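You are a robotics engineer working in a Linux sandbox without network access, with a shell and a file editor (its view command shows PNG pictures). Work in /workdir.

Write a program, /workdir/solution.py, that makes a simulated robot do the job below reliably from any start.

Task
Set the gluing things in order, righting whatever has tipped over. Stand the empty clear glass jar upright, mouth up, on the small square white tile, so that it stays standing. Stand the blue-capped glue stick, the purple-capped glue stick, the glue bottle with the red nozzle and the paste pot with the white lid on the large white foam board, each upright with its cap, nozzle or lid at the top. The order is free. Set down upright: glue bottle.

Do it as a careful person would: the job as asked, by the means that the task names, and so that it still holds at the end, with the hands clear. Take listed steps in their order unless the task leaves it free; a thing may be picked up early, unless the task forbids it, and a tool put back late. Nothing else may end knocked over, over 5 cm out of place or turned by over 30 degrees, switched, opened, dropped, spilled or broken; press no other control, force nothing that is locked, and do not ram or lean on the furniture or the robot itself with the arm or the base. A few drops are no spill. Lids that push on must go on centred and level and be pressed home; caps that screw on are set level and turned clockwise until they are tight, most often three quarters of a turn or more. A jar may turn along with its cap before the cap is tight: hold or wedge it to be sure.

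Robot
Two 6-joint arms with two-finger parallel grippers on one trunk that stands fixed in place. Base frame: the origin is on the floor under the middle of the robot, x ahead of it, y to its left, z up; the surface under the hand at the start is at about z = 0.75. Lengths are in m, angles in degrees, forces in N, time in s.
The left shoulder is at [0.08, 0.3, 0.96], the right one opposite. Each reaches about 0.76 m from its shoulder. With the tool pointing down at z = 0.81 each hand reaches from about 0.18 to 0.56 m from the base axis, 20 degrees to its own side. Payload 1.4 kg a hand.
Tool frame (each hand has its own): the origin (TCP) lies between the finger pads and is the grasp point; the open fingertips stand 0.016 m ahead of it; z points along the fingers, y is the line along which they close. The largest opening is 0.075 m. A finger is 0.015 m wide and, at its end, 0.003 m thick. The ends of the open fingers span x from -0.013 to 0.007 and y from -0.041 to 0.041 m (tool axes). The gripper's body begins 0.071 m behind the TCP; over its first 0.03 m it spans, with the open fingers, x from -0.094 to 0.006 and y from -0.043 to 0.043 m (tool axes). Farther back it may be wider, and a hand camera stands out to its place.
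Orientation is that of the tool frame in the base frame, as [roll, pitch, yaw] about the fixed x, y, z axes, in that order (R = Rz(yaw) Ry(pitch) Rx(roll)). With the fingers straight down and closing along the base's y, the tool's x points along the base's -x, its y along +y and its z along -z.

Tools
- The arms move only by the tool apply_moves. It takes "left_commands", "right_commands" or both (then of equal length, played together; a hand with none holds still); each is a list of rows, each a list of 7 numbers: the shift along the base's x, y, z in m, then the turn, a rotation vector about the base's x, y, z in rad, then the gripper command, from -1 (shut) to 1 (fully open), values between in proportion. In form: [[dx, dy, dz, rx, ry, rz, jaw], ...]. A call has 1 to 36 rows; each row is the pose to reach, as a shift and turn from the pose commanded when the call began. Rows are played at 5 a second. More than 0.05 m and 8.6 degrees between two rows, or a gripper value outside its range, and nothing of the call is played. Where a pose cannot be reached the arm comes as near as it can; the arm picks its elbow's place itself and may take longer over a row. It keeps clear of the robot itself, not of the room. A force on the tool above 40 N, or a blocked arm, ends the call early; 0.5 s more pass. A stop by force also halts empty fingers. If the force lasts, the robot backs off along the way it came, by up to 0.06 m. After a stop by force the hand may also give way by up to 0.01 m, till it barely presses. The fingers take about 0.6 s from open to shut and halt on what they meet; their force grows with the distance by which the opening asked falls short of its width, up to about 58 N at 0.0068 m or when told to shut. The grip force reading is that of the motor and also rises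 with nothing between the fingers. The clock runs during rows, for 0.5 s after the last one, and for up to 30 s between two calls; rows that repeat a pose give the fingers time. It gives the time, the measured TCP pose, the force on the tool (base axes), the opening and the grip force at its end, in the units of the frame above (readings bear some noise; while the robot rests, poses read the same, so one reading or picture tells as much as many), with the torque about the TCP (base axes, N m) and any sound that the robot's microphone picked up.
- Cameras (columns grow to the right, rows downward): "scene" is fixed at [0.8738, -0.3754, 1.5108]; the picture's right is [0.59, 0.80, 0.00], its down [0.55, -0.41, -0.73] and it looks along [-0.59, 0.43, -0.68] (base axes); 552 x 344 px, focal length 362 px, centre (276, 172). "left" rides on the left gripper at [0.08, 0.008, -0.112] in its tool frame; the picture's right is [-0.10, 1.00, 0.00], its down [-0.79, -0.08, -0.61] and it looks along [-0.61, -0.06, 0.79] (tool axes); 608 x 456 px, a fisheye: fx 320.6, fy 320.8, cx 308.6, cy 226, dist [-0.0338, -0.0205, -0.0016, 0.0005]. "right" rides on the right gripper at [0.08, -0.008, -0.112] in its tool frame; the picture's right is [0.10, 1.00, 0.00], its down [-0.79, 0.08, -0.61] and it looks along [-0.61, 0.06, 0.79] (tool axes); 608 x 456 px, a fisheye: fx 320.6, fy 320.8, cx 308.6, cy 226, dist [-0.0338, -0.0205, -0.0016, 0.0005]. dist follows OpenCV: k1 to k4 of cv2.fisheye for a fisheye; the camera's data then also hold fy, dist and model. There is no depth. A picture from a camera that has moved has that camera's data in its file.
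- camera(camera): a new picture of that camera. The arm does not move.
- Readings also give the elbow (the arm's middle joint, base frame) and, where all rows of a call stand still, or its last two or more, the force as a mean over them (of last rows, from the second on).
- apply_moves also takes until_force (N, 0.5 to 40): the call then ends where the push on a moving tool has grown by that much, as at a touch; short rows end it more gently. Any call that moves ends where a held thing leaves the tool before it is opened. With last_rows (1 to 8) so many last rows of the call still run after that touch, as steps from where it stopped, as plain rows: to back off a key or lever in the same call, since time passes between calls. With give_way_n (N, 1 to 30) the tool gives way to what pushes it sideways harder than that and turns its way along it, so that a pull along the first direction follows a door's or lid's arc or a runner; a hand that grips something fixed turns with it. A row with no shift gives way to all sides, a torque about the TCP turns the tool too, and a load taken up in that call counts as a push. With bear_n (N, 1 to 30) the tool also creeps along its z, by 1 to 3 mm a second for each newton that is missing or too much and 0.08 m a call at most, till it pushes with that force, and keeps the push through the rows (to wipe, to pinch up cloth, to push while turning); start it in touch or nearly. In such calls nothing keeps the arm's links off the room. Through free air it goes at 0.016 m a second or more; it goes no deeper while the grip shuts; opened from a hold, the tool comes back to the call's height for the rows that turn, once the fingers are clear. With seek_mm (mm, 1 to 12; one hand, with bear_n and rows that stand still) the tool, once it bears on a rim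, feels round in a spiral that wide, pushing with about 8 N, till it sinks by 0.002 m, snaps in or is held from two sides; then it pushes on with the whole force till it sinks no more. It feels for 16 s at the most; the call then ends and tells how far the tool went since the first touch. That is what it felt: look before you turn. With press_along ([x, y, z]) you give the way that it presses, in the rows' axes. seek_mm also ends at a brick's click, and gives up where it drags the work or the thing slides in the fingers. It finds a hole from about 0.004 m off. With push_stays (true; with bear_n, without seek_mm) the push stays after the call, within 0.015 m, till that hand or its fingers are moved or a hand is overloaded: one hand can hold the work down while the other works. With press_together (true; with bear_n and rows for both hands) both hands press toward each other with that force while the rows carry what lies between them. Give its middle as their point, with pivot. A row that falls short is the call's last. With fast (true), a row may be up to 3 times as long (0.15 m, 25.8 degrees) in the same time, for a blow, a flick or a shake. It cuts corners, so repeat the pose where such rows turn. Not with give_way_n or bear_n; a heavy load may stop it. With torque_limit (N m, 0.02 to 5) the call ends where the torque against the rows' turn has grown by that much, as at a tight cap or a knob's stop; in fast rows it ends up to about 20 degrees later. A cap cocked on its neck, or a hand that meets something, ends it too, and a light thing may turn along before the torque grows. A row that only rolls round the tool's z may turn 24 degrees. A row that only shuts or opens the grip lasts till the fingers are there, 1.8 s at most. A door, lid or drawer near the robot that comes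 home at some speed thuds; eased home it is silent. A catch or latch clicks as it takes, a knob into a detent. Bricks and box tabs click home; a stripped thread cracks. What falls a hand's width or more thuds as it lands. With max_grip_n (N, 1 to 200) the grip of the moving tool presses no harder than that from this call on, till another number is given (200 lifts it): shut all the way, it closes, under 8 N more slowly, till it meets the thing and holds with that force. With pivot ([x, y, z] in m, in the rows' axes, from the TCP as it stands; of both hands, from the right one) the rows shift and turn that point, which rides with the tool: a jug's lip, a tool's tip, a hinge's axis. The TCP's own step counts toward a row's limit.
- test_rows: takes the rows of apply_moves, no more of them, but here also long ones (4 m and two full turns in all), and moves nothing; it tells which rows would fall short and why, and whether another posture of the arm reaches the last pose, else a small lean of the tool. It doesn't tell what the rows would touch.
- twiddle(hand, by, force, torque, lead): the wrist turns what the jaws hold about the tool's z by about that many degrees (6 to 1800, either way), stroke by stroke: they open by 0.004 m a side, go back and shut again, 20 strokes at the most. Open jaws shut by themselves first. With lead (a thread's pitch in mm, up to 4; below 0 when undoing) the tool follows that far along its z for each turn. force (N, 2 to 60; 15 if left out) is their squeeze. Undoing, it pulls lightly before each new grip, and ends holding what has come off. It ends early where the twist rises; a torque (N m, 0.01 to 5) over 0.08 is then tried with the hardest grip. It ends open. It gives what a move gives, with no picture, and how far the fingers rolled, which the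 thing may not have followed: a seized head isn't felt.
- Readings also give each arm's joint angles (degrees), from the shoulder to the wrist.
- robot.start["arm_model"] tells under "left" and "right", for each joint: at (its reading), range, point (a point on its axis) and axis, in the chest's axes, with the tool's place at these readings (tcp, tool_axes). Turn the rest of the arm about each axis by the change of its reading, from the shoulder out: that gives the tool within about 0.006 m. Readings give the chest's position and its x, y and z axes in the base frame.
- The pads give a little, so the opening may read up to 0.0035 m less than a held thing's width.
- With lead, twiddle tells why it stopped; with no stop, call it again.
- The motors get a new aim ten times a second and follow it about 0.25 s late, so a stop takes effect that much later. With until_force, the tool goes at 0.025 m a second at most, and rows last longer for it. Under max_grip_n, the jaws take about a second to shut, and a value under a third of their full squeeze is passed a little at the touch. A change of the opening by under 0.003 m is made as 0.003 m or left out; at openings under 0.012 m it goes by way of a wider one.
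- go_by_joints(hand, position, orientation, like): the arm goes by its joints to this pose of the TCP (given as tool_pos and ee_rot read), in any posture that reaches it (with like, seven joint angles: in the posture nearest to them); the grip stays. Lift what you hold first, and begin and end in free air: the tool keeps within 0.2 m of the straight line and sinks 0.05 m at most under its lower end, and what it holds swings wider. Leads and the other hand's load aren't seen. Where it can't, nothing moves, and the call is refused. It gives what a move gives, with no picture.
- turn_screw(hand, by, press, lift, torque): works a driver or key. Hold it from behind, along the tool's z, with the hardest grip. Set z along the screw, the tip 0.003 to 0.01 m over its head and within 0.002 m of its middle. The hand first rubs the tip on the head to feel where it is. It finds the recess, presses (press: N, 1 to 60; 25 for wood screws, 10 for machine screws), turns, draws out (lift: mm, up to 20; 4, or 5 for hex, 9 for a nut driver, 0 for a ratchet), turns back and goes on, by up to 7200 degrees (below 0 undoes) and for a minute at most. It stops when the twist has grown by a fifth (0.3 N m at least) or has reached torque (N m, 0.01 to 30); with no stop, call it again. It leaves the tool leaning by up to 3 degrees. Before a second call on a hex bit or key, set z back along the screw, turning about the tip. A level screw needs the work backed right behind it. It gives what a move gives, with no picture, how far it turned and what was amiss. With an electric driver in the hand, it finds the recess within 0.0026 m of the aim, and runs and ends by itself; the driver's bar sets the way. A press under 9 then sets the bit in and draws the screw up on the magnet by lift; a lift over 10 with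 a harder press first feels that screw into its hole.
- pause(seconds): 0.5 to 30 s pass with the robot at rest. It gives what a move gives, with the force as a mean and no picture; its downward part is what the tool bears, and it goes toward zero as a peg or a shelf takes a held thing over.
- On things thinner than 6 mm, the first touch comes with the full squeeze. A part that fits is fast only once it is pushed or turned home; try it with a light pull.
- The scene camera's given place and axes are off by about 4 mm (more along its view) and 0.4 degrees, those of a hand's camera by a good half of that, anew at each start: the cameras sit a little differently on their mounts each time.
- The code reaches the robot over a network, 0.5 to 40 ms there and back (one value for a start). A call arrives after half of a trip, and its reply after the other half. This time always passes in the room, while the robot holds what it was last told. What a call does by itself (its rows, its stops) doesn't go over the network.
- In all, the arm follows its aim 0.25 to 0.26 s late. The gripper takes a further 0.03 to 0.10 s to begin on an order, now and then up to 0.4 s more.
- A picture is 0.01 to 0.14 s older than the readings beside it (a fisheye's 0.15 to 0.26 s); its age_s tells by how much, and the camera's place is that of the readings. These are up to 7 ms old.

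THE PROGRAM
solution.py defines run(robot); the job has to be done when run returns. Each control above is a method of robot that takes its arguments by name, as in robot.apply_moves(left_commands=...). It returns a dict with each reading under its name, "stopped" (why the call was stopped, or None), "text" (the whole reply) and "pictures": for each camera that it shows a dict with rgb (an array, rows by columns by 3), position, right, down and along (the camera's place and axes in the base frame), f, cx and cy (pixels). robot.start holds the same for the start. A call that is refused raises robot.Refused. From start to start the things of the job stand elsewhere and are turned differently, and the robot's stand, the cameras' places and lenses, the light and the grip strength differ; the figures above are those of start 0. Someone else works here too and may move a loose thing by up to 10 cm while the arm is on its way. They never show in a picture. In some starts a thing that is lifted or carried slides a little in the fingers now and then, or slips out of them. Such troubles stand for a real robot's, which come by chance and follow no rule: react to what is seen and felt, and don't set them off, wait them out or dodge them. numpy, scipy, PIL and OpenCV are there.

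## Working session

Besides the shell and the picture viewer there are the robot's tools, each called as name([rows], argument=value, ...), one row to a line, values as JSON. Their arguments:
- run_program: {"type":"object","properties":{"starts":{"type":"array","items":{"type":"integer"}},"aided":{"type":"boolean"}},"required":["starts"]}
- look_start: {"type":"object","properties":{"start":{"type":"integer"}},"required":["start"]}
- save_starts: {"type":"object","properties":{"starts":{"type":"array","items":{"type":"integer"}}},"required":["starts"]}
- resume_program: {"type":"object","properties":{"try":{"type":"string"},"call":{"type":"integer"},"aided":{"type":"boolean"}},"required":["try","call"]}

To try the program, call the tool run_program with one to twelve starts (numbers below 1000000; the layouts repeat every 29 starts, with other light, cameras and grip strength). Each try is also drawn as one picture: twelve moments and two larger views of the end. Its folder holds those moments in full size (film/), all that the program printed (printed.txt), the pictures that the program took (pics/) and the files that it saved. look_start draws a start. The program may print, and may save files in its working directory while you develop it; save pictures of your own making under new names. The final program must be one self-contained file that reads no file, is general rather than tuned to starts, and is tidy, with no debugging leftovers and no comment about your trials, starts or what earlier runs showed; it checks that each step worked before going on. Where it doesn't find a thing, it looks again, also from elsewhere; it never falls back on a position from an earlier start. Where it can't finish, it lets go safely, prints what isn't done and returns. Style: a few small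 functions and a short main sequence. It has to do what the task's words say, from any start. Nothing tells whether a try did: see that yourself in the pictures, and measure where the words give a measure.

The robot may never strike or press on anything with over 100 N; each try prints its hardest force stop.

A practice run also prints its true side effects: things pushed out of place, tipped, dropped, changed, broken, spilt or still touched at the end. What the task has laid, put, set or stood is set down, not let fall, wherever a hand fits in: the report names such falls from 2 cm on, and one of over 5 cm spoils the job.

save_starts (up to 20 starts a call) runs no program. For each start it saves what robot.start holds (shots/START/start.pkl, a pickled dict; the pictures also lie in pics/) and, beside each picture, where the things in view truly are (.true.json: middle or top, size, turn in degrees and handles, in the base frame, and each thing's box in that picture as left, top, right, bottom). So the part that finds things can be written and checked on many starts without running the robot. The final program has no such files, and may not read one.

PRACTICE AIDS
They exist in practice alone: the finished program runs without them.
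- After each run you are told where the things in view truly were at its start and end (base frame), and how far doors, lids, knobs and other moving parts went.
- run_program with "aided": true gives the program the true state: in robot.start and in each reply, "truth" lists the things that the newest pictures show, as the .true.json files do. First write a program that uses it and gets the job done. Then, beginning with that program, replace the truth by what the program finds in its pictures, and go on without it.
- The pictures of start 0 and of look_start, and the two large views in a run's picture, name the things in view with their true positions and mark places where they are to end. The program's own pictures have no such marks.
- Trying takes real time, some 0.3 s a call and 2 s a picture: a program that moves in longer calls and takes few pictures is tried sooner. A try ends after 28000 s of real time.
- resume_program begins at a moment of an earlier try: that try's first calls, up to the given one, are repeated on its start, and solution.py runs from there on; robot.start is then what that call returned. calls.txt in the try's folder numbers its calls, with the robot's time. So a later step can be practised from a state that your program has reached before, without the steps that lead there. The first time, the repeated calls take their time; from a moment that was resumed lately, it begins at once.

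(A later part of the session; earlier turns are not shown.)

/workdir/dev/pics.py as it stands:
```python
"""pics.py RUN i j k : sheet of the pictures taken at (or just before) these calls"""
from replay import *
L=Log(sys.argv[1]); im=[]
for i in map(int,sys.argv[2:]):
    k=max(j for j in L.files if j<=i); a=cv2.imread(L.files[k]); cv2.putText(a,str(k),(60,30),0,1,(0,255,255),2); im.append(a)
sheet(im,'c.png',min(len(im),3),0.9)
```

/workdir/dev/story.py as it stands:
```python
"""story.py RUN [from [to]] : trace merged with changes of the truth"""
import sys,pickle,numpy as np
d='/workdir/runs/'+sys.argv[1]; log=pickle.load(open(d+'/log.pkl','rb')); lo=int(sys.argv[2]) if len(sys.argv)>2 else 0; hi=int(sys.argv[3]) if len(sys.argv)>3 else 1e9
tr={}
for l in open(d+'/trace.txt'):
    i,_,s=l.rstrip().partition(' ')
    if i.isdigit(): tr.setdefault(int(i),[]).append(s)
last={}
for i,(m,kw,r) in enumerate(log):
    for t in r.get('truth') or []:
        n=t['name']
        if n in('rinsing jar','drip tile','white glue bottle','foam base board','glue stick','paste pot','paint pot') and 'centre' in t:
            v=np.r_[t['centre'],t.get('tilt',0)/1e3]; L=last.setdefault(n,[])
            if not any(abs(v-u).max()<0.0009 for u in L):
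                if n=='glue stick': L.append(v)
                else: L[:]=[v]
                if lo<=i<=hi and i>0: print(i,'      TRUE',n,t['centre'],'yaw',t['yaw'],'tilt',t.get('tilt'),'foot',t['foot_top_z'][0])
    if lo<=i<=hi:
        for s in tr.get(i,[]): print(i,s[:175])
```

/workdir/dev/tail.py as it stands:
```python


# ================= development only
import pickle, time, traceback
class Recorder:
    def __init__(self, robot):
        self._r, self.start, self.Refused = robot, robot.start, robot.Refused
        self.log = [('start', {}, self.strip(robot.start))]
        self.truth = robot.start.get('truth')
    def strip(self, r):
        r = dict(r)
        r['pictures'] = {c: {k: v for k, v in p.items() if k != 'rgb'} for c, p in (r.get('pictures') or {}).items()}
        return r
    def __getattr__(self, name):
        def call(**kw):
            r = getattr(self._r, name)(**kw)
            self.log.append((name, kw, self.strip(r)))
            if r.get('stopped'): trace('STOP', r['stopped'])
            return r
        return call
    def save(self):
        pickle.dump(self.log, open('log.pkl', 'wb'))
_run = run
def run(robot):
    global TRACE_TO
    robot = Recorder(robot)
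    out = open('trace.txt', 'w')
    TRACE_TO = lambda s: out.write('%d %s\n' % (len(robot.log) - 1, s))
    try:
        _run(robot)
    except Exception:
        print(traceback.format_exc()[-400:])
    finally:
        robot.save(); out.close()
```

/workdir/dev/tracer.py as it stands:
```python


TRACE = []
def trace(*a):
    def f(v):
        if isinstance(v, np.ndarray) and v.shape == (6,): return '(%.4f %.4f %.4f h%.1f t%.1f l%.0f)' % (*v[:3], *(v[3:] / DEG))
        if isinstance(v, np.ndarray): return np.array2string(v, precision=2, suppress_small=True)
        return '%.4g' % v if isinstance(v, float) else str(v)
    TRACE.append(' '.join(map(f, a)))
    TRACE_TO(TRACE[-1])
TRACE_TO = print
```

View /workdir/runs/014_start16/film.png

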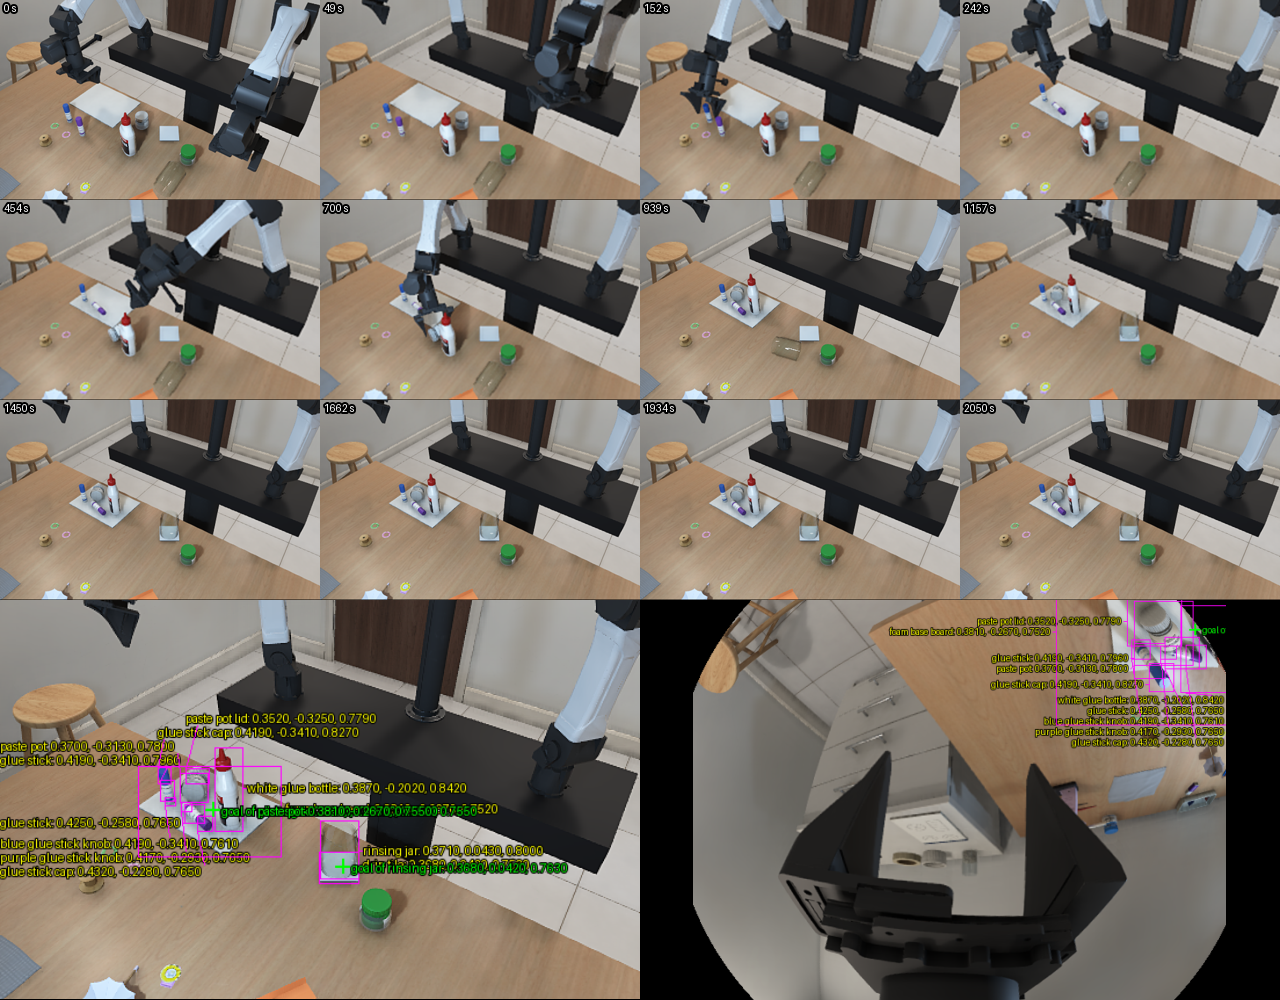

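```bash
cd /workdir/dev; python story.py 014_start19 228 490 | grep -v -e settle -e lower -e 'search [bt]' -e 'search paint' -e 'TRUE white' -e 'bottle' | cut -c1-165 | head -75; python story.py 014_start19 1055 1100 | grep -v -e settle | cut -c1-165 | head -30;  python story.py 014_start19 1365 1410 | grep -v -e settle | cut -c1-165 | head -30
```

```text
230       TRUE paste pot [0.386, 0.02, 0.807] yaw -91.0 tilt 1 foot 0.781
231       TRUE paste pot [0.389, 0.017, 0.814] yaw -91.0 tilt 0 foot 0.789
231 STAGE paste pot [2325.75 3575.08    1.41    0.4 ]
232       TRUE paste pot [0.388, 0.011, 0.823] yaw -72.0 tilt 62 foot 0.783
233       TRUE paste pot [0.497, -0.04, 0.775] yaw 10.0 tilt 94 foot 0.746
234       TRUE paste pot [0.507, -0.039, 0.776] yaw 9.0 tilt 94 foot 0.739
237 TROUBLE staged
261 search paste pot True 8 (0.5044 -0.0054 0.7760 h272.4 t90.0 l-0) [0.18 0.5  0.32 0.27 0.08 0.3  0.17 0.45 0.52]
282 search paste pot True 6 (0.5040 -0.0059 0.7760 h273.1 t90.0 l-0) [0.18 0.49 0.31 0.23 0.13 0.29 0.55 0.44 0.16]
302 search paste pot False 6 (0.8014 0.2324 0.7760 h173.6 t90.0 l-0) [0.01 0.46 0.3  0.34 0.14 0.55 0.55 0.44 0.38]
302 plan paste pot left 3026 (0.7735 0.2356 0.7760 h-6.4 t130.0 l-35) (0.4716 0.1231 0.7760 h15.0 t130.0 l0)
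302 TROUBLE no hand can get at the paste pot
314 search paste pot True 0 (0.8045 0.2242 0.7760 h161.0 t90.0 l-0) [0.42 0.24 0.14 0.26 0.28 0.38 0.31 0.22 0.28]
324 search paste pot True 0 (0.8070 0.2244 0.7760 h160.3 t90.0 l0) [0.41 0.22 0.24 0.13 0.16 0.35 0.22 0.3  0.31]
344 search paste pot False 6 (0.7723 0.1989 0.7760 h117.6 t90.0 l0) [0.33 0.29 0.25 0.17 0.13 0.35 0.36 0.24 0.29]
364 search paste pot False 5 (0.8027 0.2268 0.7760 h167.0 t90.0 l-0) [0.32 0.24 0.24 0.21 0.25 0.35 0.25 0.3  0.29]
386       TRUE paste pot [0.5, -0.064, 0.775] yaw 26.0 tilt 92 foot 0.742
389 sight board (0.3812 -0.1795 0.7500 h-0.1 t-0.0 l-0) (0.3826 -0.1888 0.7532 h-0.6 t-0.0 l-0) 0.5105
395       TRUE glue stick [0.418, -0.187, 0.796] yaw -56.0 tilt 0 foot 0.767
401 plan jar left 11.59 (0.5486 0.2400 0.7830 h1.1 t160.0 l0) (0.4274 0.3997 0.7830 h105.0 t160.0 l0)
404 search jar True 0 (0.5026 0.2403 0.7830 h1.3 t90.0 l-0) [ 1.   -0.05  0.07  0.26  0.02  0.39  0.15  0.35  0.32]
406 sight jar (0.4986 0.2391 0.7830 h1.1 t90.0 l0) (0.5054 0.2404 0.7808 h1.1 t90.0 l-0) 0.8839
411 sight jar (0.5054 0.2404 0.7830 h1.1 t90.0 l-0) (0.4997 0.2401 0.7854 h0.9 t90.0 l0) 0.7591
416 sight jar (0.4997 0.2401 0.7830 h0.9 t90.0 l0) (0.4997 0.2401 0.7852 h0.8 t90.0 l0) 0.6028
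416 mouth 1.243
417       TRUE rinsing jar [0.54, 0.241, 0.782] yaw -89.0 tilt 91 foot 0.749
417 grip jar 0.0658
420       TRUE rinsing jar [0.538, 0.241, 0.81] yaw -89.0 tilt 92 foot 0.775
421       TRUE rinsing jar [0.541, 0.241, 0.821] yaw -89.0 tilt 91 foot 0.787
422       TRUE rinsing jar [0.542, 0.241, 0.821] yaw -89.0 tilt 91 foot 0.787
423 slide jar 0 0.7063 0.6063 0.1456
423 held jar (0.5001 0.2404 0.8247 h0.8 t89.9 l0) 65.8
424       TRUE rinsing jar [0.5, 0.322, 0.823] yaw -38.0 tilt 89 foot 0.789
425       TRUE rinsing jar [0.5, 0.322, 0.823] yaw -37.0 tilt 90 foot 0.789
426       TRUE rinsing jar [0.503, 0.323, 0.823] yaw -37.0 tilt 89 foot 0.789
427       TRUE rinsing jar [0.504, 0.322, 0.822] yaw -37.0 tilt 89 foot 0.789
428       TRUE rinsing jar [0.503, 0.323, 0.822] yaw -37.0 tilt 89 foot 0.788
430 slide jar 0 0.6765 0.5765 0.1402
430 held jar (0.4782 0.2896 0.8234 h52.1 t88.9 l-1) 65.8
431       TRUE rinsing jar [0.428, 0.392, 0.822] yaw 15.0 tilt 89 foot 0.788
432       TRUE rinsing jar [0.429, 0.393, 0.822] yaw 16.0 tilt 90 foot 0.789
434 slide jar 0 0.7504 0.6504 0.09744
434 held jar (0.4408 0.3524 0.8232 h105.4 t89.7 l0) 65.8
435       TRUE rinsing jar [0.43, 0.394, 0.796] yaw 16.0 tilt 90 foot 0.763
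436       TRUE rinsing jar [0.427, 0.392, 0.792] yaw 15.0 tilt 90 foot 0.758
437       TRUE rinsing jar [0.429, 0.393, 0.788] yaw 16.0 tilt 90 foot 0.755
438       TRUE rinsing jar [0.429, 0.393, 0.785] yaw 15.0 tilt 90 foot 0.752
439       TRUE rinsing jar [0.428, 0.393, 0.783] yaw 15.0 tilt 90 foot 0.749
441       TRUE rinsing jar [0.428, 0.393, 0.782] yaw 16.0 tilt 91 foot 0.749
445 sight jar (0.4404 0.3514 0.7830 h105.0 t90.0 l0) (0.4401 0.3500 0.7839 h105.3 t90.0 l-0) 0.9116
445 plan jar left 4.195 (0.4269 0.3982 0.7830 h105.3 t215.0 l0) (0.3777 0.1255 0.8060 h-75.0 t125.0 l0)
448 search jar True 0 (0.4409 0.3534 0.7830 h106.1 t90.0 l-0) [0.69 0.17 0.17 0.2  0.24 0.35 0.29 0.5  0.39]
450 sight jar (0.4401 0.3500 0.7830 h105.3 t90.0 l0) (0.4409 0.3528 0.7793 h105.7 t90.0 l0) 0.555
454 sight jar (0.4409 0.3528 0.7830 h105.7 t90.0 l0) (0.4413 0.3520 0.7787 h105.5 t90.0 l0) 0.6072
457 sight jar (0.4413 0.3520 0.7830 h105.5 t90.0 l0) (0.4415 0.3523 0.7793 h105.8 t90.0 l0) 0.5909
458 mouth 0.2265
459       TRUE rinsing jar [0.43, 0.393, 0.783] yaw 15.0 tilt 91 foot 0.749
459 grip jar 0.0651
460       TRUE rinsing jar [0.43, 0.393, 0.782] yaw 15.0 tilt 91 foot 0.749
462       TRUE rinsing jar [0.429, 0.394, 0.817] yaw 15.0 tilt 90 foot 0.784
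463       TRUE rinsing jar [0.43, 0.395, 0.825] yaw 15.0 tilt 90 foot 0.792
465       TRUE rinsing jar [0.43, 0.395, 0.826] yaw 15.0 tilt 90 foot 0.792
465 slide jar 0 1.013 0.9132 0.2107
465 held jar (0.4424 0.3532 0.8227 h105.6 t89.6 l0) 65.1
466       TRUE rinsing jar [0.431, 0.395, 0.826] yaw 15.0 tilt 90 foot 0.792
468       TRUE rinsing jar [0.431, 0.395, 0.825] yaw 15.0 tilt 90 foot 0.792
469       TRUE rinsing jar [0.431, 0.395, 0.824] yaw 15.0 tilt 90 foot 0.791
470       TRUE rinsing jar [0.431, 0.395, 0.822] yaw 15.0 tilt 90 foot 0.789
471       TRUE rinsing jar [0.431, 0.395, 0.818] yaw 15.0 tilt 90 foot 0.785
472       TRUE rinsing jar [0.429, 0.394, 0.813] yaw 15.0 tilt 90 foot 0.78
473       TRUE rinsing jar [0.43, 0.395, 0.809] yaw 15.0 tilt 90 foot 0.775
474       TRUE rinsing jar [0.432, 0.396, 0.806] yaw 15.0 tilt 90 foot 0.772
475       TRUE rinsing jar [0.429, 0.394, 0.8] yaw 15.0 tilt 90 foot 0.766
476       TRUE rinsing jar [0.43, 0.395, 0.795] yaw 15.0 tilt 90 foot 0.761
477       TRUE rinsing jar [0.432, 0.396, 0.792] yaw 15.0 tilt 90 foot 0.759
1062 search paste pot False 4 (0.8083 0.2351 0.7760 h170.5 t90.0 l-0) [0.38 0.27 0.19 0.16 0.39 0.37 0.35 0.37]
1062 search paint pot True 0 (0.4289 0.2384 0.7500 h156.4 t0.0 l-0) [0.88 0.73 0.71 0.28 0.71 0.38 0.32 0.3  0.28]
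1062 search jar True 0 (0.4433 0.3488 0.7830 h104.4 t90.0 l0) [0.86 0.2  0.15 0.09 0.09 0.7  0.67 0.69 0.23]
1062 mouth 2.359
1062 plan jar left 4.212 (0.4308 0.3972 0.7830 h104.4 t215.0 l0) (0.3777 0.1255 0.8060 h-75.0 t125.0 l0)
1065 search jar True 0 (0.4433 0.3464 0.7830 h104.5 t90.0 l0) [0.8  0.3  0.16 0.21 0.43 0.52 0.65 0.23 0.32]
1067 sight jar (0.4433 0.3488 0.7830 h104.4 t90.0 l0) (0.4438 0.3464 0.7833 h104.4 t90.0 l0) 0.5979
1071 sight jar (0.4438 0.3464 0.7830 h104.4 t90.0 l0) (0.4435 0.3477 0.7851 h104.5 t90.0 l0) 0.5951
1074 sight jar (0.4435 0.3477 0.7830 h104.5 t90.0 l0) (0.4437 0.3475 0.7848 h105.0 t90.0 l0) 0.5904
1075 grip jar 0.0656
1078       TRUE rinsing jar [0.429, 0.401, 0.783] yaw 14.0 tilt 91 foot 0.748
1078 STOP stopped in row 5 (left hand): the held thing left the tool; the commanded pose is now the measured one
1079       TRUE rinsing jar [0.43, 0.4, 0.783] yaw 14.0 tilt 90 foot 0.749
1079 STOP stopped in row 2 (left hand): the held thing left the tool; the commanded pose is now the measured one
1080       TRUE rinsing jar [0.428, 0.4, 0.782] yaw 14.0 tilt 91 foot 0.749
1081 TROUBLE stopped in row 5 (left hand): the held thing left the tool; the commanded pose is now the measured one
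1099 search paste pot False 4 (0.7815 0.2192 0.7760 h148.9 t90.0 l-0) [0.28 0.3  0.38 0.25 0.39 0.3  0.38 0.34]
1369 search bottle True 0 (0.3850 -0.1140 0.7550 h-71.1 t0.0 l-0) [0.79 0.65 0.59 0.6  0.3  0.12 0.08 0.07 0.07]
1369 search purple stick True 0 (0.4187 -0.1859 0.7550 h-56.7 t0.0 l-0) [ 0.85  0.7   0.06 -0.14  0.02  0.21  0.22  0.2   0.14]
1369 search paste pot True 0 (0.5375 -0.1342 0.7760 h118.3 t90.0 l0) [0.62 0.33 0.14 0.16 0.15 0.38 0.26 0.47 0.51]
1369 plan jar left 4.238 (0.4263 0.4059 0.7830 h104.0 t215.0 l0) (0.3777 0.1255 0.8060 h-75.0 t125.0 l0)
1372 search jar True 0 (0.4382 0.3554 0.7830 h104.2 t90.0 l0) [0.76 0.41 0.27 0.25 0.32 0.48 0.22 0.56 0.21]
1374 sight jar (0.4385 0.3574 0.7830 h104.0 t90.0 l0) (0.4383 0.3547 0.7826 h103.9 t90.0 l0) 0.6314
1377 sight jar (0.4383 0.3547 0.7830 h103.9 t90.0 l0) (0.4377 0.3557 0.7847 h104.4 t90.0 l0) 0.5755
1380 sight jar (0.4377 0.3557 0.7830 h104.4 t90.0 l0) (0.4385 0.3550 0.7828 h104.6 t90.0 l0) 0.5902
1381       TRUE rinsing jar [0.429, 0.4, 0.782] yaw 14.0 tilt 91 foot 0.749
1381 grip jar 0.0657
1384       TRUE rinsing jar [0.423, 0.412, 0.783] yaw 15.0 tilt 90 foot 0.747
1384 STOP stopped in row 5 (left hand): the held thing left the tool; the commanded pose is now the measured one
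1385       TRUE rinsing jar [0.426, 0.412, 0.783] yaw 16.0 tilt 90 foot 0.744
1386       TRUE rinsing jar [0.427, 0.412, 0.783] yaw 16.0 tilt 90 foot 0.744
1387       TRUE rinsing jar [0.426, 0.412, 0.783] yaw 16.0 tilt 90 foot 0.744
1387 lower [-0.7  0.   0.3]
1388       TRUE rinsing jar [0.427, 0.412, 0.783] yaw 16.0 tilt 90 foot 0.744
1388 lower [ 0.4  -0.29  0.2 ]
1389       TRUE rinsing jar [0.447, 0.419, 0.783] yaw 16.0 tilt 90 foot 0.736
1390       TRUE rinsing jar [0.452, 0.42, 0.783] yaw 16.0 tilt 90 foot 0.738
1391 TROUBLE stopped in row 5 (left hand): the held thing left the tool; the commanded pose is now the measured one
1408 search paint pot True 0 (0.4291 0.2423 0.7500 h190.3 t-0.0 l0) [0.96 0.81 0.25 0.6  0.42 0.35 0.47 0.36 0.36]
1408 search jar True 5 (0.4624 0.3811 0.7830 h105.2 t90.0 l0) [0.26 0.31 0.16 0.23 0.27 0.73 0.64 0.64 0.44]
1408 mouth 0.2396
```

```bash
cd /workdir/dev; python pics.py 014_start16 137 146 268 274 203 211
```

```text
(no output)
```

View /workdir/view/c.png

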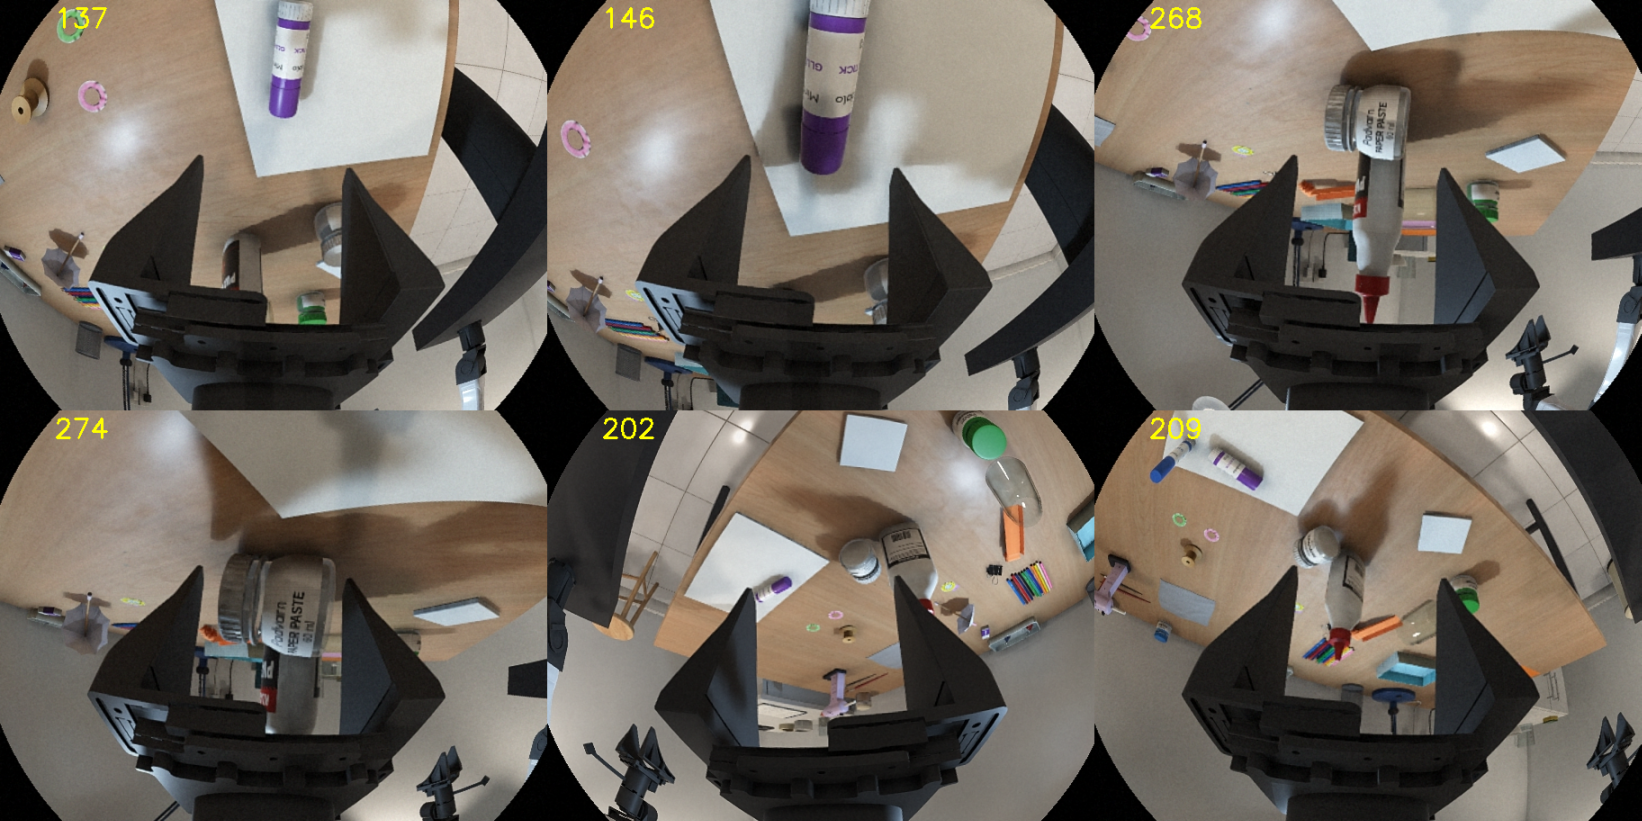

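```bash
cd /workdir/dev; ls; wc -l p*.py; cat build.sh
```

```text
all.py
build.sh
calls.py
carve.py
carve2.py
close.py
colour.py
common.py
core.py
edit.py
errmodel.py
fric.py
fric2.py
kin.py
lay.py
look.py
mock.py
old
p1_geometry.py
p2_vision.py
p3_plan.py
p4_find.py
p5_job.py
perview.pkl
pics.py
posefit.py
rep.py
replay.py
rscore.py
selfcal.py
sets.py
shapes.py
slides.py
stage.py
story.py
t1.py
t2.py
t3.py
t4.py
t5.py
t6.py
tail.py
tcal.py
tclose.py
tconf.py
tconf2.py
tconf3.py
tfeas.py
tfind.py
tflex.py
tflex2.py
tflex3.py
tflex4.py
tflex5.py
tfree.py
tfree2.py
tjar.py
tlens.py
tmaps.py
tmodel.py
tmodel2.py
tmouth.py
tper.py
tplan.py
tracer.py
troute.py
tscore.py
tsearch.py
tsight.py
tslide.py
tsupp.py
tsurv.py
ttips.py
ttrue.py
tz.py
tzoom.py
vcase.py
vclose.py
vmap.py
vs.py
vtrue.py
  337 p1_geometry.py
  244 p2_vision.py
  229 p3_plan.py
  135 p4_find.py
  278 p5_job.py
    6 pics.py
   45 posefit.py
 1274 total
#!/bin/bash
# build.sh [dev|final]  -> core.py (all parts + trace) and solution.py
cd /workdir/dev
cat p1_geometry.py p2_vision.py p3_plan.py p4_*.py p5_*.py > all.py
cat all.py tracer.py > core.py
if [ "$1" = stage ]; then cat core.py tail.py stage.py > ../solution.py; elif [ "$1" = dev ]; then cat core.py tail.py > ../solution.py; elif [ "$1" = final ]; then grep -v '^ *trace(' all.py > ../solution.py; fi
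```

```bash
cd /workdir/dev; cat p1_geometry.py
```

```text
"""Stand the glass jar on the tile and the four glue things on the foam board.

A pose is (x, y, z, heading, tilt, lean): the frame is turned by tilt about y, by lean about x,
then by heading about z. A thing's origin is the middle of its foot, so tilt 0 is upright.
A hand that points straight down has tilt pi.
"""
from collections import namedtuple

import cv2
import numpy as np
from scipy.ndimage import map_coordinates
from scipy.spatial.transform import Rotation

TABLE = 0.75
UP = np.array([0.0, 0.0, 1.0])
DEG = np.pi / 180
RNG = np.random.default_rng(0)


class Trouble(Exception):
    """A step did not work as planned."""


# ---------------------------------------------------------------- things

# A part is a frustum about the thing's z. `rims` tells which of its ends show as edges.
Part = namedtuple("Part", "low high foot head colour rims flat power", defaults=((1, 1), 1, 2))
SHAPES = {
    "board": [Part(0.005, 0.005, 0.12, 0.12, "white", flat=0.17 / 0.24, power=60)],
    "tile": [Part(0.006, 0.006, 0.035, 0.035, "white", power=60)],
    "bottle": [Part(0.134, 0.148, 0.014, 0.014, "red"),
               Part(0.150, 0.175, 0.006, 0.003, "red", (0, 1)),
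               Part(0.098, 0.134, 0.033, 0.014, "solid", (0, 0), 0.72, 2.4),
               Part(0.002, 0.098, 0.033, 0.033, "solid", (1, 0), 0.64, 3)],
    "blue stick": [Part(0.054, 0.083, 0.010, 0.010, "blue"),
                   Part(0.0, 0.054, 0.010, 0.010, "solid", (1, 0))],
    "purple stick": [Part(0.054, 0.083, 0.010, 0.010, "purple"),
                     Part(0.0, 0.054, 0.010, 0.010, "solid", (1, 0))],
    "paint pot": [Part(0.041, 0.053, 0.024, 0.024, "green"),
                  Part(0.001, 0.037, 0.026, 0.026, "solid", (1, 0))],
    "paste pot": [Part(0.053, 0.053, 0.024, 0.024, "white"),
                  Part(0.041, 0.053, 0.024, 0.024, "solid", (0, 0)),
                  Part(0.001, 0.037, 0.026, 0.026, "solid", (1, 0))],
    "jar": [Part(0.001, 0.073, 0.033, 0.033, "glass", (1, 0)),
            Part(0.075, 0.088, 0.030, 0.030, "glass", (0, 1))],
}
SUPPORTS = ("board", "tile")

# Where a thing goes, and how it may be gripped when upright and when lying. A grip tells the
# distance from the foot, how far the axis lies beyond the TCP, and the width between the fingers.
Grip = namedtuple("Grip", "height depth width")
Job = namedtuple("Job", "support spot upright lying")
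JOBS = {
    "blue stick": Job("board", (0.035, -0.075), [Grip(0.043, 0, 0.020)], [Grip(0.045, 0.012, 0.020)]),
    "purple stick": Job("board", (0.035, -0.005), [Grip(0.043, 0, 0.020)], [Grip(0.045, 0.012, 0.020)]),
    "paste pot": Job("board", (-0.035, -0.01), [Grip(0.028, 0, 0.052)], [Grip(0.028, 0, 0.052)]),
    "bottle": Job("board", (0.0, 0.07), [Grip(0.150, 0, 0.028)], [Grip(0.075, 0.006, 0.066)]),
    "jar": Job("tile", (0, 0), [Grip(0.055, 0, 0.066)],
               [Grip(0.05, 0, 0.066), Grip(0.04, 0.008, 0.066), Grip(0.02, 0.005, 0.066)]),
}


def unit(v):
    return v / (np.linalg.norm(v, axis=-1, keepdims=True) + 1e-12)


def dot(a, b):
    return (a * b).sum(-1)


def wrap(angle):
    return (angle + np.pi) % (2 * np.pi) - np.pi


def grid(*values):
    """All combinations of the values, one a row."""
    return np.stack(np.meshgrid(*values, indexing="ij"), -1).reshape(-1, len(values)).astype(float)


def poses_at(places, headings=0.0, tilts=0.0, leans=0.0):
    """The poses at each of the places with each combination of the angles."""
    places, angles = np.atleast_2d(places), grid(headings, tilts, leans)
    return np.c_[np.repeat(places, len(angles), 0), np.tile(angles, (len(places), 1))]


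def frame(pose):
    """The axes of poses, as matrix columns."""
    angles = np.moveaxis(pose[..., 3:], -1, 0)
    (ch, ct, cl), (sh, st, sl) = np.cos(angles), np.sin(angles)
    rows = [ch * ct - sh * sl * st, -sh * cl, ch * st + sh * sl * ct,
            sh * ct + ch * sl * st, ch * cl, sh * st - ch * sl * ct, -cl * st, sl, cl * ct]
    return np.stack(rows, -1).reshape(pose.shape[:-1] + (3, 3))


def to_world(pose, points):
    return pose[..., None, :3] + points @ frame(pose).swapaxes(-1, -2)


def shifted(pose, along=0.0, up=0.0):
    """Poses moved along their own z and upward."""
    moved = np.array(pose)
    moved[..., :3] += along * frame(pose)[..., 2] + up * UP
    return moved


def middle(pose):
    """About the middle of a thing."""
    return shifted(pose, 0.044)[:3]


def carried(pose, old, new):
    """Where a pose goes that rides on a frame of the same heading and lean as this moves from old to new."""
    place = new[:3] + frame(new) @ frame(old).T @ (pose[:3] - old[:3])
    return np.r_[place, pose[3:] + wrap(new[3:] - old[3:])]


def stride(steps):
    """The length of changes of pose, a radian counting as 0.35 m."""
    return np.linalg.norm(steps * [1, 1, 1, 0.35, 0.35, 0.35], axis=-1)


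def progress(way):
    """How far along a row of poses each of them lies."""
    return np.r_[0, np.cumsum(stride(np.diff(way, axis=0)))]


def is_upright(pose):
    return np.cos(pose[4]) > 0.9


def lying_height(name):
    return max(part.foot * part.flat for part in SHAPES[name])


def distance_to(name, pose, points):
    """Signed distance from points to a thing, each part taken as round."""
    local = (points - pose[:3]) @ frame(pose)
    radial, z, nearest = np.hypot(local[..., 0], local[..., 1]), local[..., 2], np.inf
    for part in SHAPES[name]:
        out = radial - np.interp(z, [part.low, part.high], [part.foot, part.head])
        over = np.maximum(part.low - z, z - part.high)
        gap = np.hypot(out.clip(0), over.clip(0)) + np.maximum(out, over).clip(None, 0)
        nearest = np.minimum(nearest, gap)
    return nearest


def ring(part, end, angles):
    """Points on a part's foot (end 0) or head (end 1)."""
    c, s = np.cos(angles), np.sin(angles)
    radius = (part.foot, part.head)[end] * (abs(c) ** part.power + abs(s) ** part.power) ** (-1 / part.power)
    return np.stack([radius * c * part.flat, radius * s, 0 * c + (part.low, part.high)[end]], -1)


def rims(part):
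    angles = np.linspace(0, 2 * np.pi, 96 if part.power > 9 else 16, endpoint=False)
    return np.vstack([ring(part, end, angles) for end in (0, 1)])


def skin(name):
    """A few points on a thing's surface, in its own frame."""
    return np.vstack([rims(part) for part in SHAPES[name]])


# ---------------------------------------------------------------- arms

UPPER_ARM, FOREARM = 0.264, 0.2522
FRICTION = np.array([0.2, 0.5, 0.35, 0.25, 0.38, 0.28]) * DEG       # how far each joint trails its command
OFFSET_SPREAD = np.array([0.5, 0.6, 0.5, 0.5, 0.4, 3, 2, 3]) * DEG      # how far off each pivot may read
CAMERA = np.array([0.08, 0.0, -0.112])
FINGERTIPS = np.array([[0.0057, -0.0395, 0.016], [0.0057, 0.0395, 0.016]])
# The open hand as balls (x, y, z, radius) in the tool frame.
FINGER = np.array([[2, 39.5, 12, 5], [-8, 39.5, 12, 5], [0, 42, -3, 7], [-16, 42, -3, 7],
                   [-2, 46, -20, 9], [-26, 46, -20, 9], [-4, 50, -40, 12], [-26, 50, -40, 12],
                   [-48, 50, -44, 12], [-4, 50, -60, 12], [-32, 50, -60, 12], [-60, 50, -58, 12],
                   [-86, 50, -58, 12]]) / 1000
PALM = np.vstack([grid([-12, -44, -76], [-25, 0, 25], [-72], [17]),
                  grid([-44], [0], [-100, -133, -166], [35]),
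                  grid([5, 30, 55], [0], [-115], [12]), [[88, 0, -120, 24]]]) / 1000
HAND = np.vstack([PALM, FINGER, FINGER * [1, -1, 1, 1]])


def linkage(sign, tcp, axes):
    """The six joints' places and axes at tool poses, and the angle left to the nearest limit."""
    tool_x, tool_z = axes[..., 0], axes[..., 2]
    wrist = tcp - 0.0436 * tool_x - 0.1665 * tool_z
    base = np.array([0.06, 0.3 * sign, 0.96]) + 0 * wrist
    out = unit((wrist - base) * [1, 1, 0])
    across = np.cross(UP, out)
    link = unit(tool_z - dot(tool_z, across)[..., None] * across)
    hinge = np.cross(link, across)
    shoulder, knuckle = base + 0.02 * out, wrist - 0.074 * link
    span = knuckle - shoulder
    cosine = (dot(span, span) - UPPER_ARM ** 2 - FOREARM ** 2) / (2 * UPPER_ARM * FOREARM)
    bend = np.arccos(cosine.clip(-1, 1))
    lean = (np.arctan2(dot(span, out), span[..., 2])
            - np.arctan2(FOREARM * np.sin(bend), UPPER_ARM + FOREARM * np.cos(bend)))
    elbow = shoulder + UPPER_ARM * (np.sin(lean)[..., None] * out + np.cos(lean)[..., None] * UP)
    nod = wrap(np.arctan2(dot(link, out), link[..., 2]) - lean - bend - 13.8 * DEG)
    swing = np.arcsin(dot(tool_z, across).clip(-1, 1))
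    roll = np.arccos(dot(hinge, -tool_x).clip(-1, 1))
    slack = np.min([bend - 15 * DEG, 155 * DEG - bend, lean + 60 * DEG, 88 * DEG - abs(nod),
                    75 * DEG - abs(swing), 118 * DEG - roll, out[..., 0] + 0.1], axis=0)
    places = np.stack([base, shoulder, elbow, knuckle, wrist, wrist], -2)
    return places, np.stack([UP + 0 * out, across, across, across, hinge, tool_z], -2), slack


def pivots(sign, tcp, axes):
    """The places and axes about which an arm may be off: its mount's x and y, then its joints."""
    places, joint_axes, _ = linkage(sign, tcp, axes)
    return places[[0, 0, *range(6)]], np.r_[np.eye(3)[:2], joint_axes]


def pivot_slopes(sign, tcp, axes, point):
    """How a point on the tool shifts, and the tool turns, with each pivot (a column each)."""
    places, pivot_axes = pivots(sign, tcp, axes)
    return np.c_[np.cross(pivot_axes, point - places), pivot_axes].T


def change(old, new):
    """The shift and the turn from one (place, axes) to another."""
    return np.r_[new[0] - old[0], Rotation.from_matrix(new[1] @ old[1].T).as_rotvec()]


def changed(tool, step):
    return tool[0] + step[:3], Rotation.from_rotvec(step[3:]).as_matrix() @ tool[1]


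def arm_balls(sign, poses):
    """Centres and radii of balls that cover hand, wrist and forearm."""
    places, axes, _ = linkage(sign, poses[..., :3], frame(poses))
    elbow, knuckle, wrist = places[..., 2, :], places[..., 3, :], places[..., 4, :]
    links = [wrist + 0.045 * axes[..., 4, :]] + [knuckle + u * (elbow - knuckle) for u in (0, 0.2, 0.4, 0.6)]
    centres = np.concatenate([to_world(poses, HAND[:, :3]), np.stack(links, -2)], -2)
    return centres, np.r_[HAND[:, 3], [0.048] * len(links)]


class Arm:
    """One arm, moved in true poses.

    `offsets` holds what its pivots are off by, `lead` how far each joint's command is ahead of it.
    The TCP's place in the home pose is the datum at which the readings hold.
    """

    def __init__(self, robot, side):
        self.robot, self.side, self.sign = robot, side, 1 if side == "left" else -1
        self.note(robot.start)
        self.home, self.lead, self.jaw = self.tool, np.zeros(6), 1.0
        self.adjust(np.zeros(8))
        self.camera = (robot.start["pictures"][side]["position"] - self.tool[0]) @ self.tool[1]

    def note(self, reply):
        axes = Rotation.from_euler("xyz", reply[self.side + "_ee_rot"], degrees=True).as_matrix()
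        self.tool = np.array(reply[self.side + "_tool_pos"]), axes
        self.opening = reply[self.side + "_opening"]

    def adjust(self, offsets):
        self.offsets, self.datum = offsets, 0
        self.datum = self.corrected(*self.home)[0] - self.home[0]

    def corrected(self, tcp, axes):
        """The tool's true place and axes for read ones."""
        places, pivot_axes = pivots(self.sign, tcp, axes)
        turns = Rotation.from_rotvec(self.offsets[:, None] * pivot_axes).as_matrix()
        for place, turn in zip(places[::-1], turns[::-1]):
            tcp, axes = place + turn @ (tcp - place), turn @ axes
        return tcp - self.datum, axes

    def as_read(self, pose):
        """What the readings will say when the hand is truly at a pose."""
        tool = wanted = pose[:3], frame(pose)
        for _ in range(3):
            tool = changed(tool, change(self.corrected(*tool), wanted))
        return tool

    @property
    def pose(self):
        tcp, axes = self.corrected(*self.tool)
        heading, lean, tilt = Rotation.from_matrix(axes).as_euler("ZXY")
        return np.r_[tcp, heading, tilt % (2 * np.pi), lean]

    def play(self, steps, **options):
        rows = [[*map(float, step), self.jaw] for step in steps]
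        try:
            reply = self.robot.apply_moves(**{self.side + "_commands": rows}, **options)
        except self.robot.Refused as refusal:
            raise Trouble(refusal) from refusal
        self.note(reply)
        return reply["stopped"]

    def pass_through(self, poses, eagerness=3.0, **options):
        """One call with a row for each pose, each joint led by what friction holds it back."""
        tool, steps = self.tool, []
        commanded = changed(tool, pivot_slopes(self.sign, *tool, tool[0])[:, 2:] @ self.lead)
        for pose in poses:
            last, tool = tool, self.as_read(pose)
            slopes = pivot_slopes(self.sign, *tool, tool[0])[:, 2:]
            turns = np.linalg.solve(slopes, change(last, tool))
            self.lead = (self.lead + eagerness * turns).clip(-FRICTION, FRICTION)
            steps.append(change(commanded, changed(tool, slopes @ self.lead)))
        stopped = self.play(steps, **options)
        self.lead = (self.lead + np.linalg.solve(slopes, change(self.tool, tool))).clip(-FRICTION, FRICTION)
        if stopped:
            raise Trouble(stopped)

    def follow(self, way, speed, **options):
        """Go along a row of poses, easing in and out."""
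        covered = progress(way)
        count = int(7.5 * covered[-1] / speed) + 2
        eased = covered[-1] * (1 - np.cos(np.linspace(0, np.pi, count + 1)[1:])) / 2
        poses = np.column_stack([np.interp(eased, covered, values) for values in way.T])
        for some in np.array_split(poses, (count + 35) // 36):
            self.pass_through(some, **options)

    def move(self, goal, speed=0.05, **options):
        self.follow(np.array([self.pose, goal]), speed, **options)

    def settle(self, goal, tolerance=0.0015):
        """Take out what is left between the hand and a pose."""
        for _ in range(5):
            shift, turn = change(self.tool, self.as_read(goal)).reshape(2, 3) @ self.tool[1]
            miss = np.linalg.norm([shift * [0.7, 1, 0.5], turn * 0.06])
            trace("settle", miss * 1e3)
            if not tolerance < miss < (0.04 if self.holding else 0.02):
                break
            self.pass_through([goal] * 3, eagerness=0.7)
        if miss > 0.01:
            raise Trouble("the hand fell short of its pose")

    def set_jaw(self, value, **options):
        self.jaw = value
        self.play(np.zeros((5, 6)), **options)

    @property
    def holding(self):
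        return self.jaw < 0 and self.opening > 0.008
```

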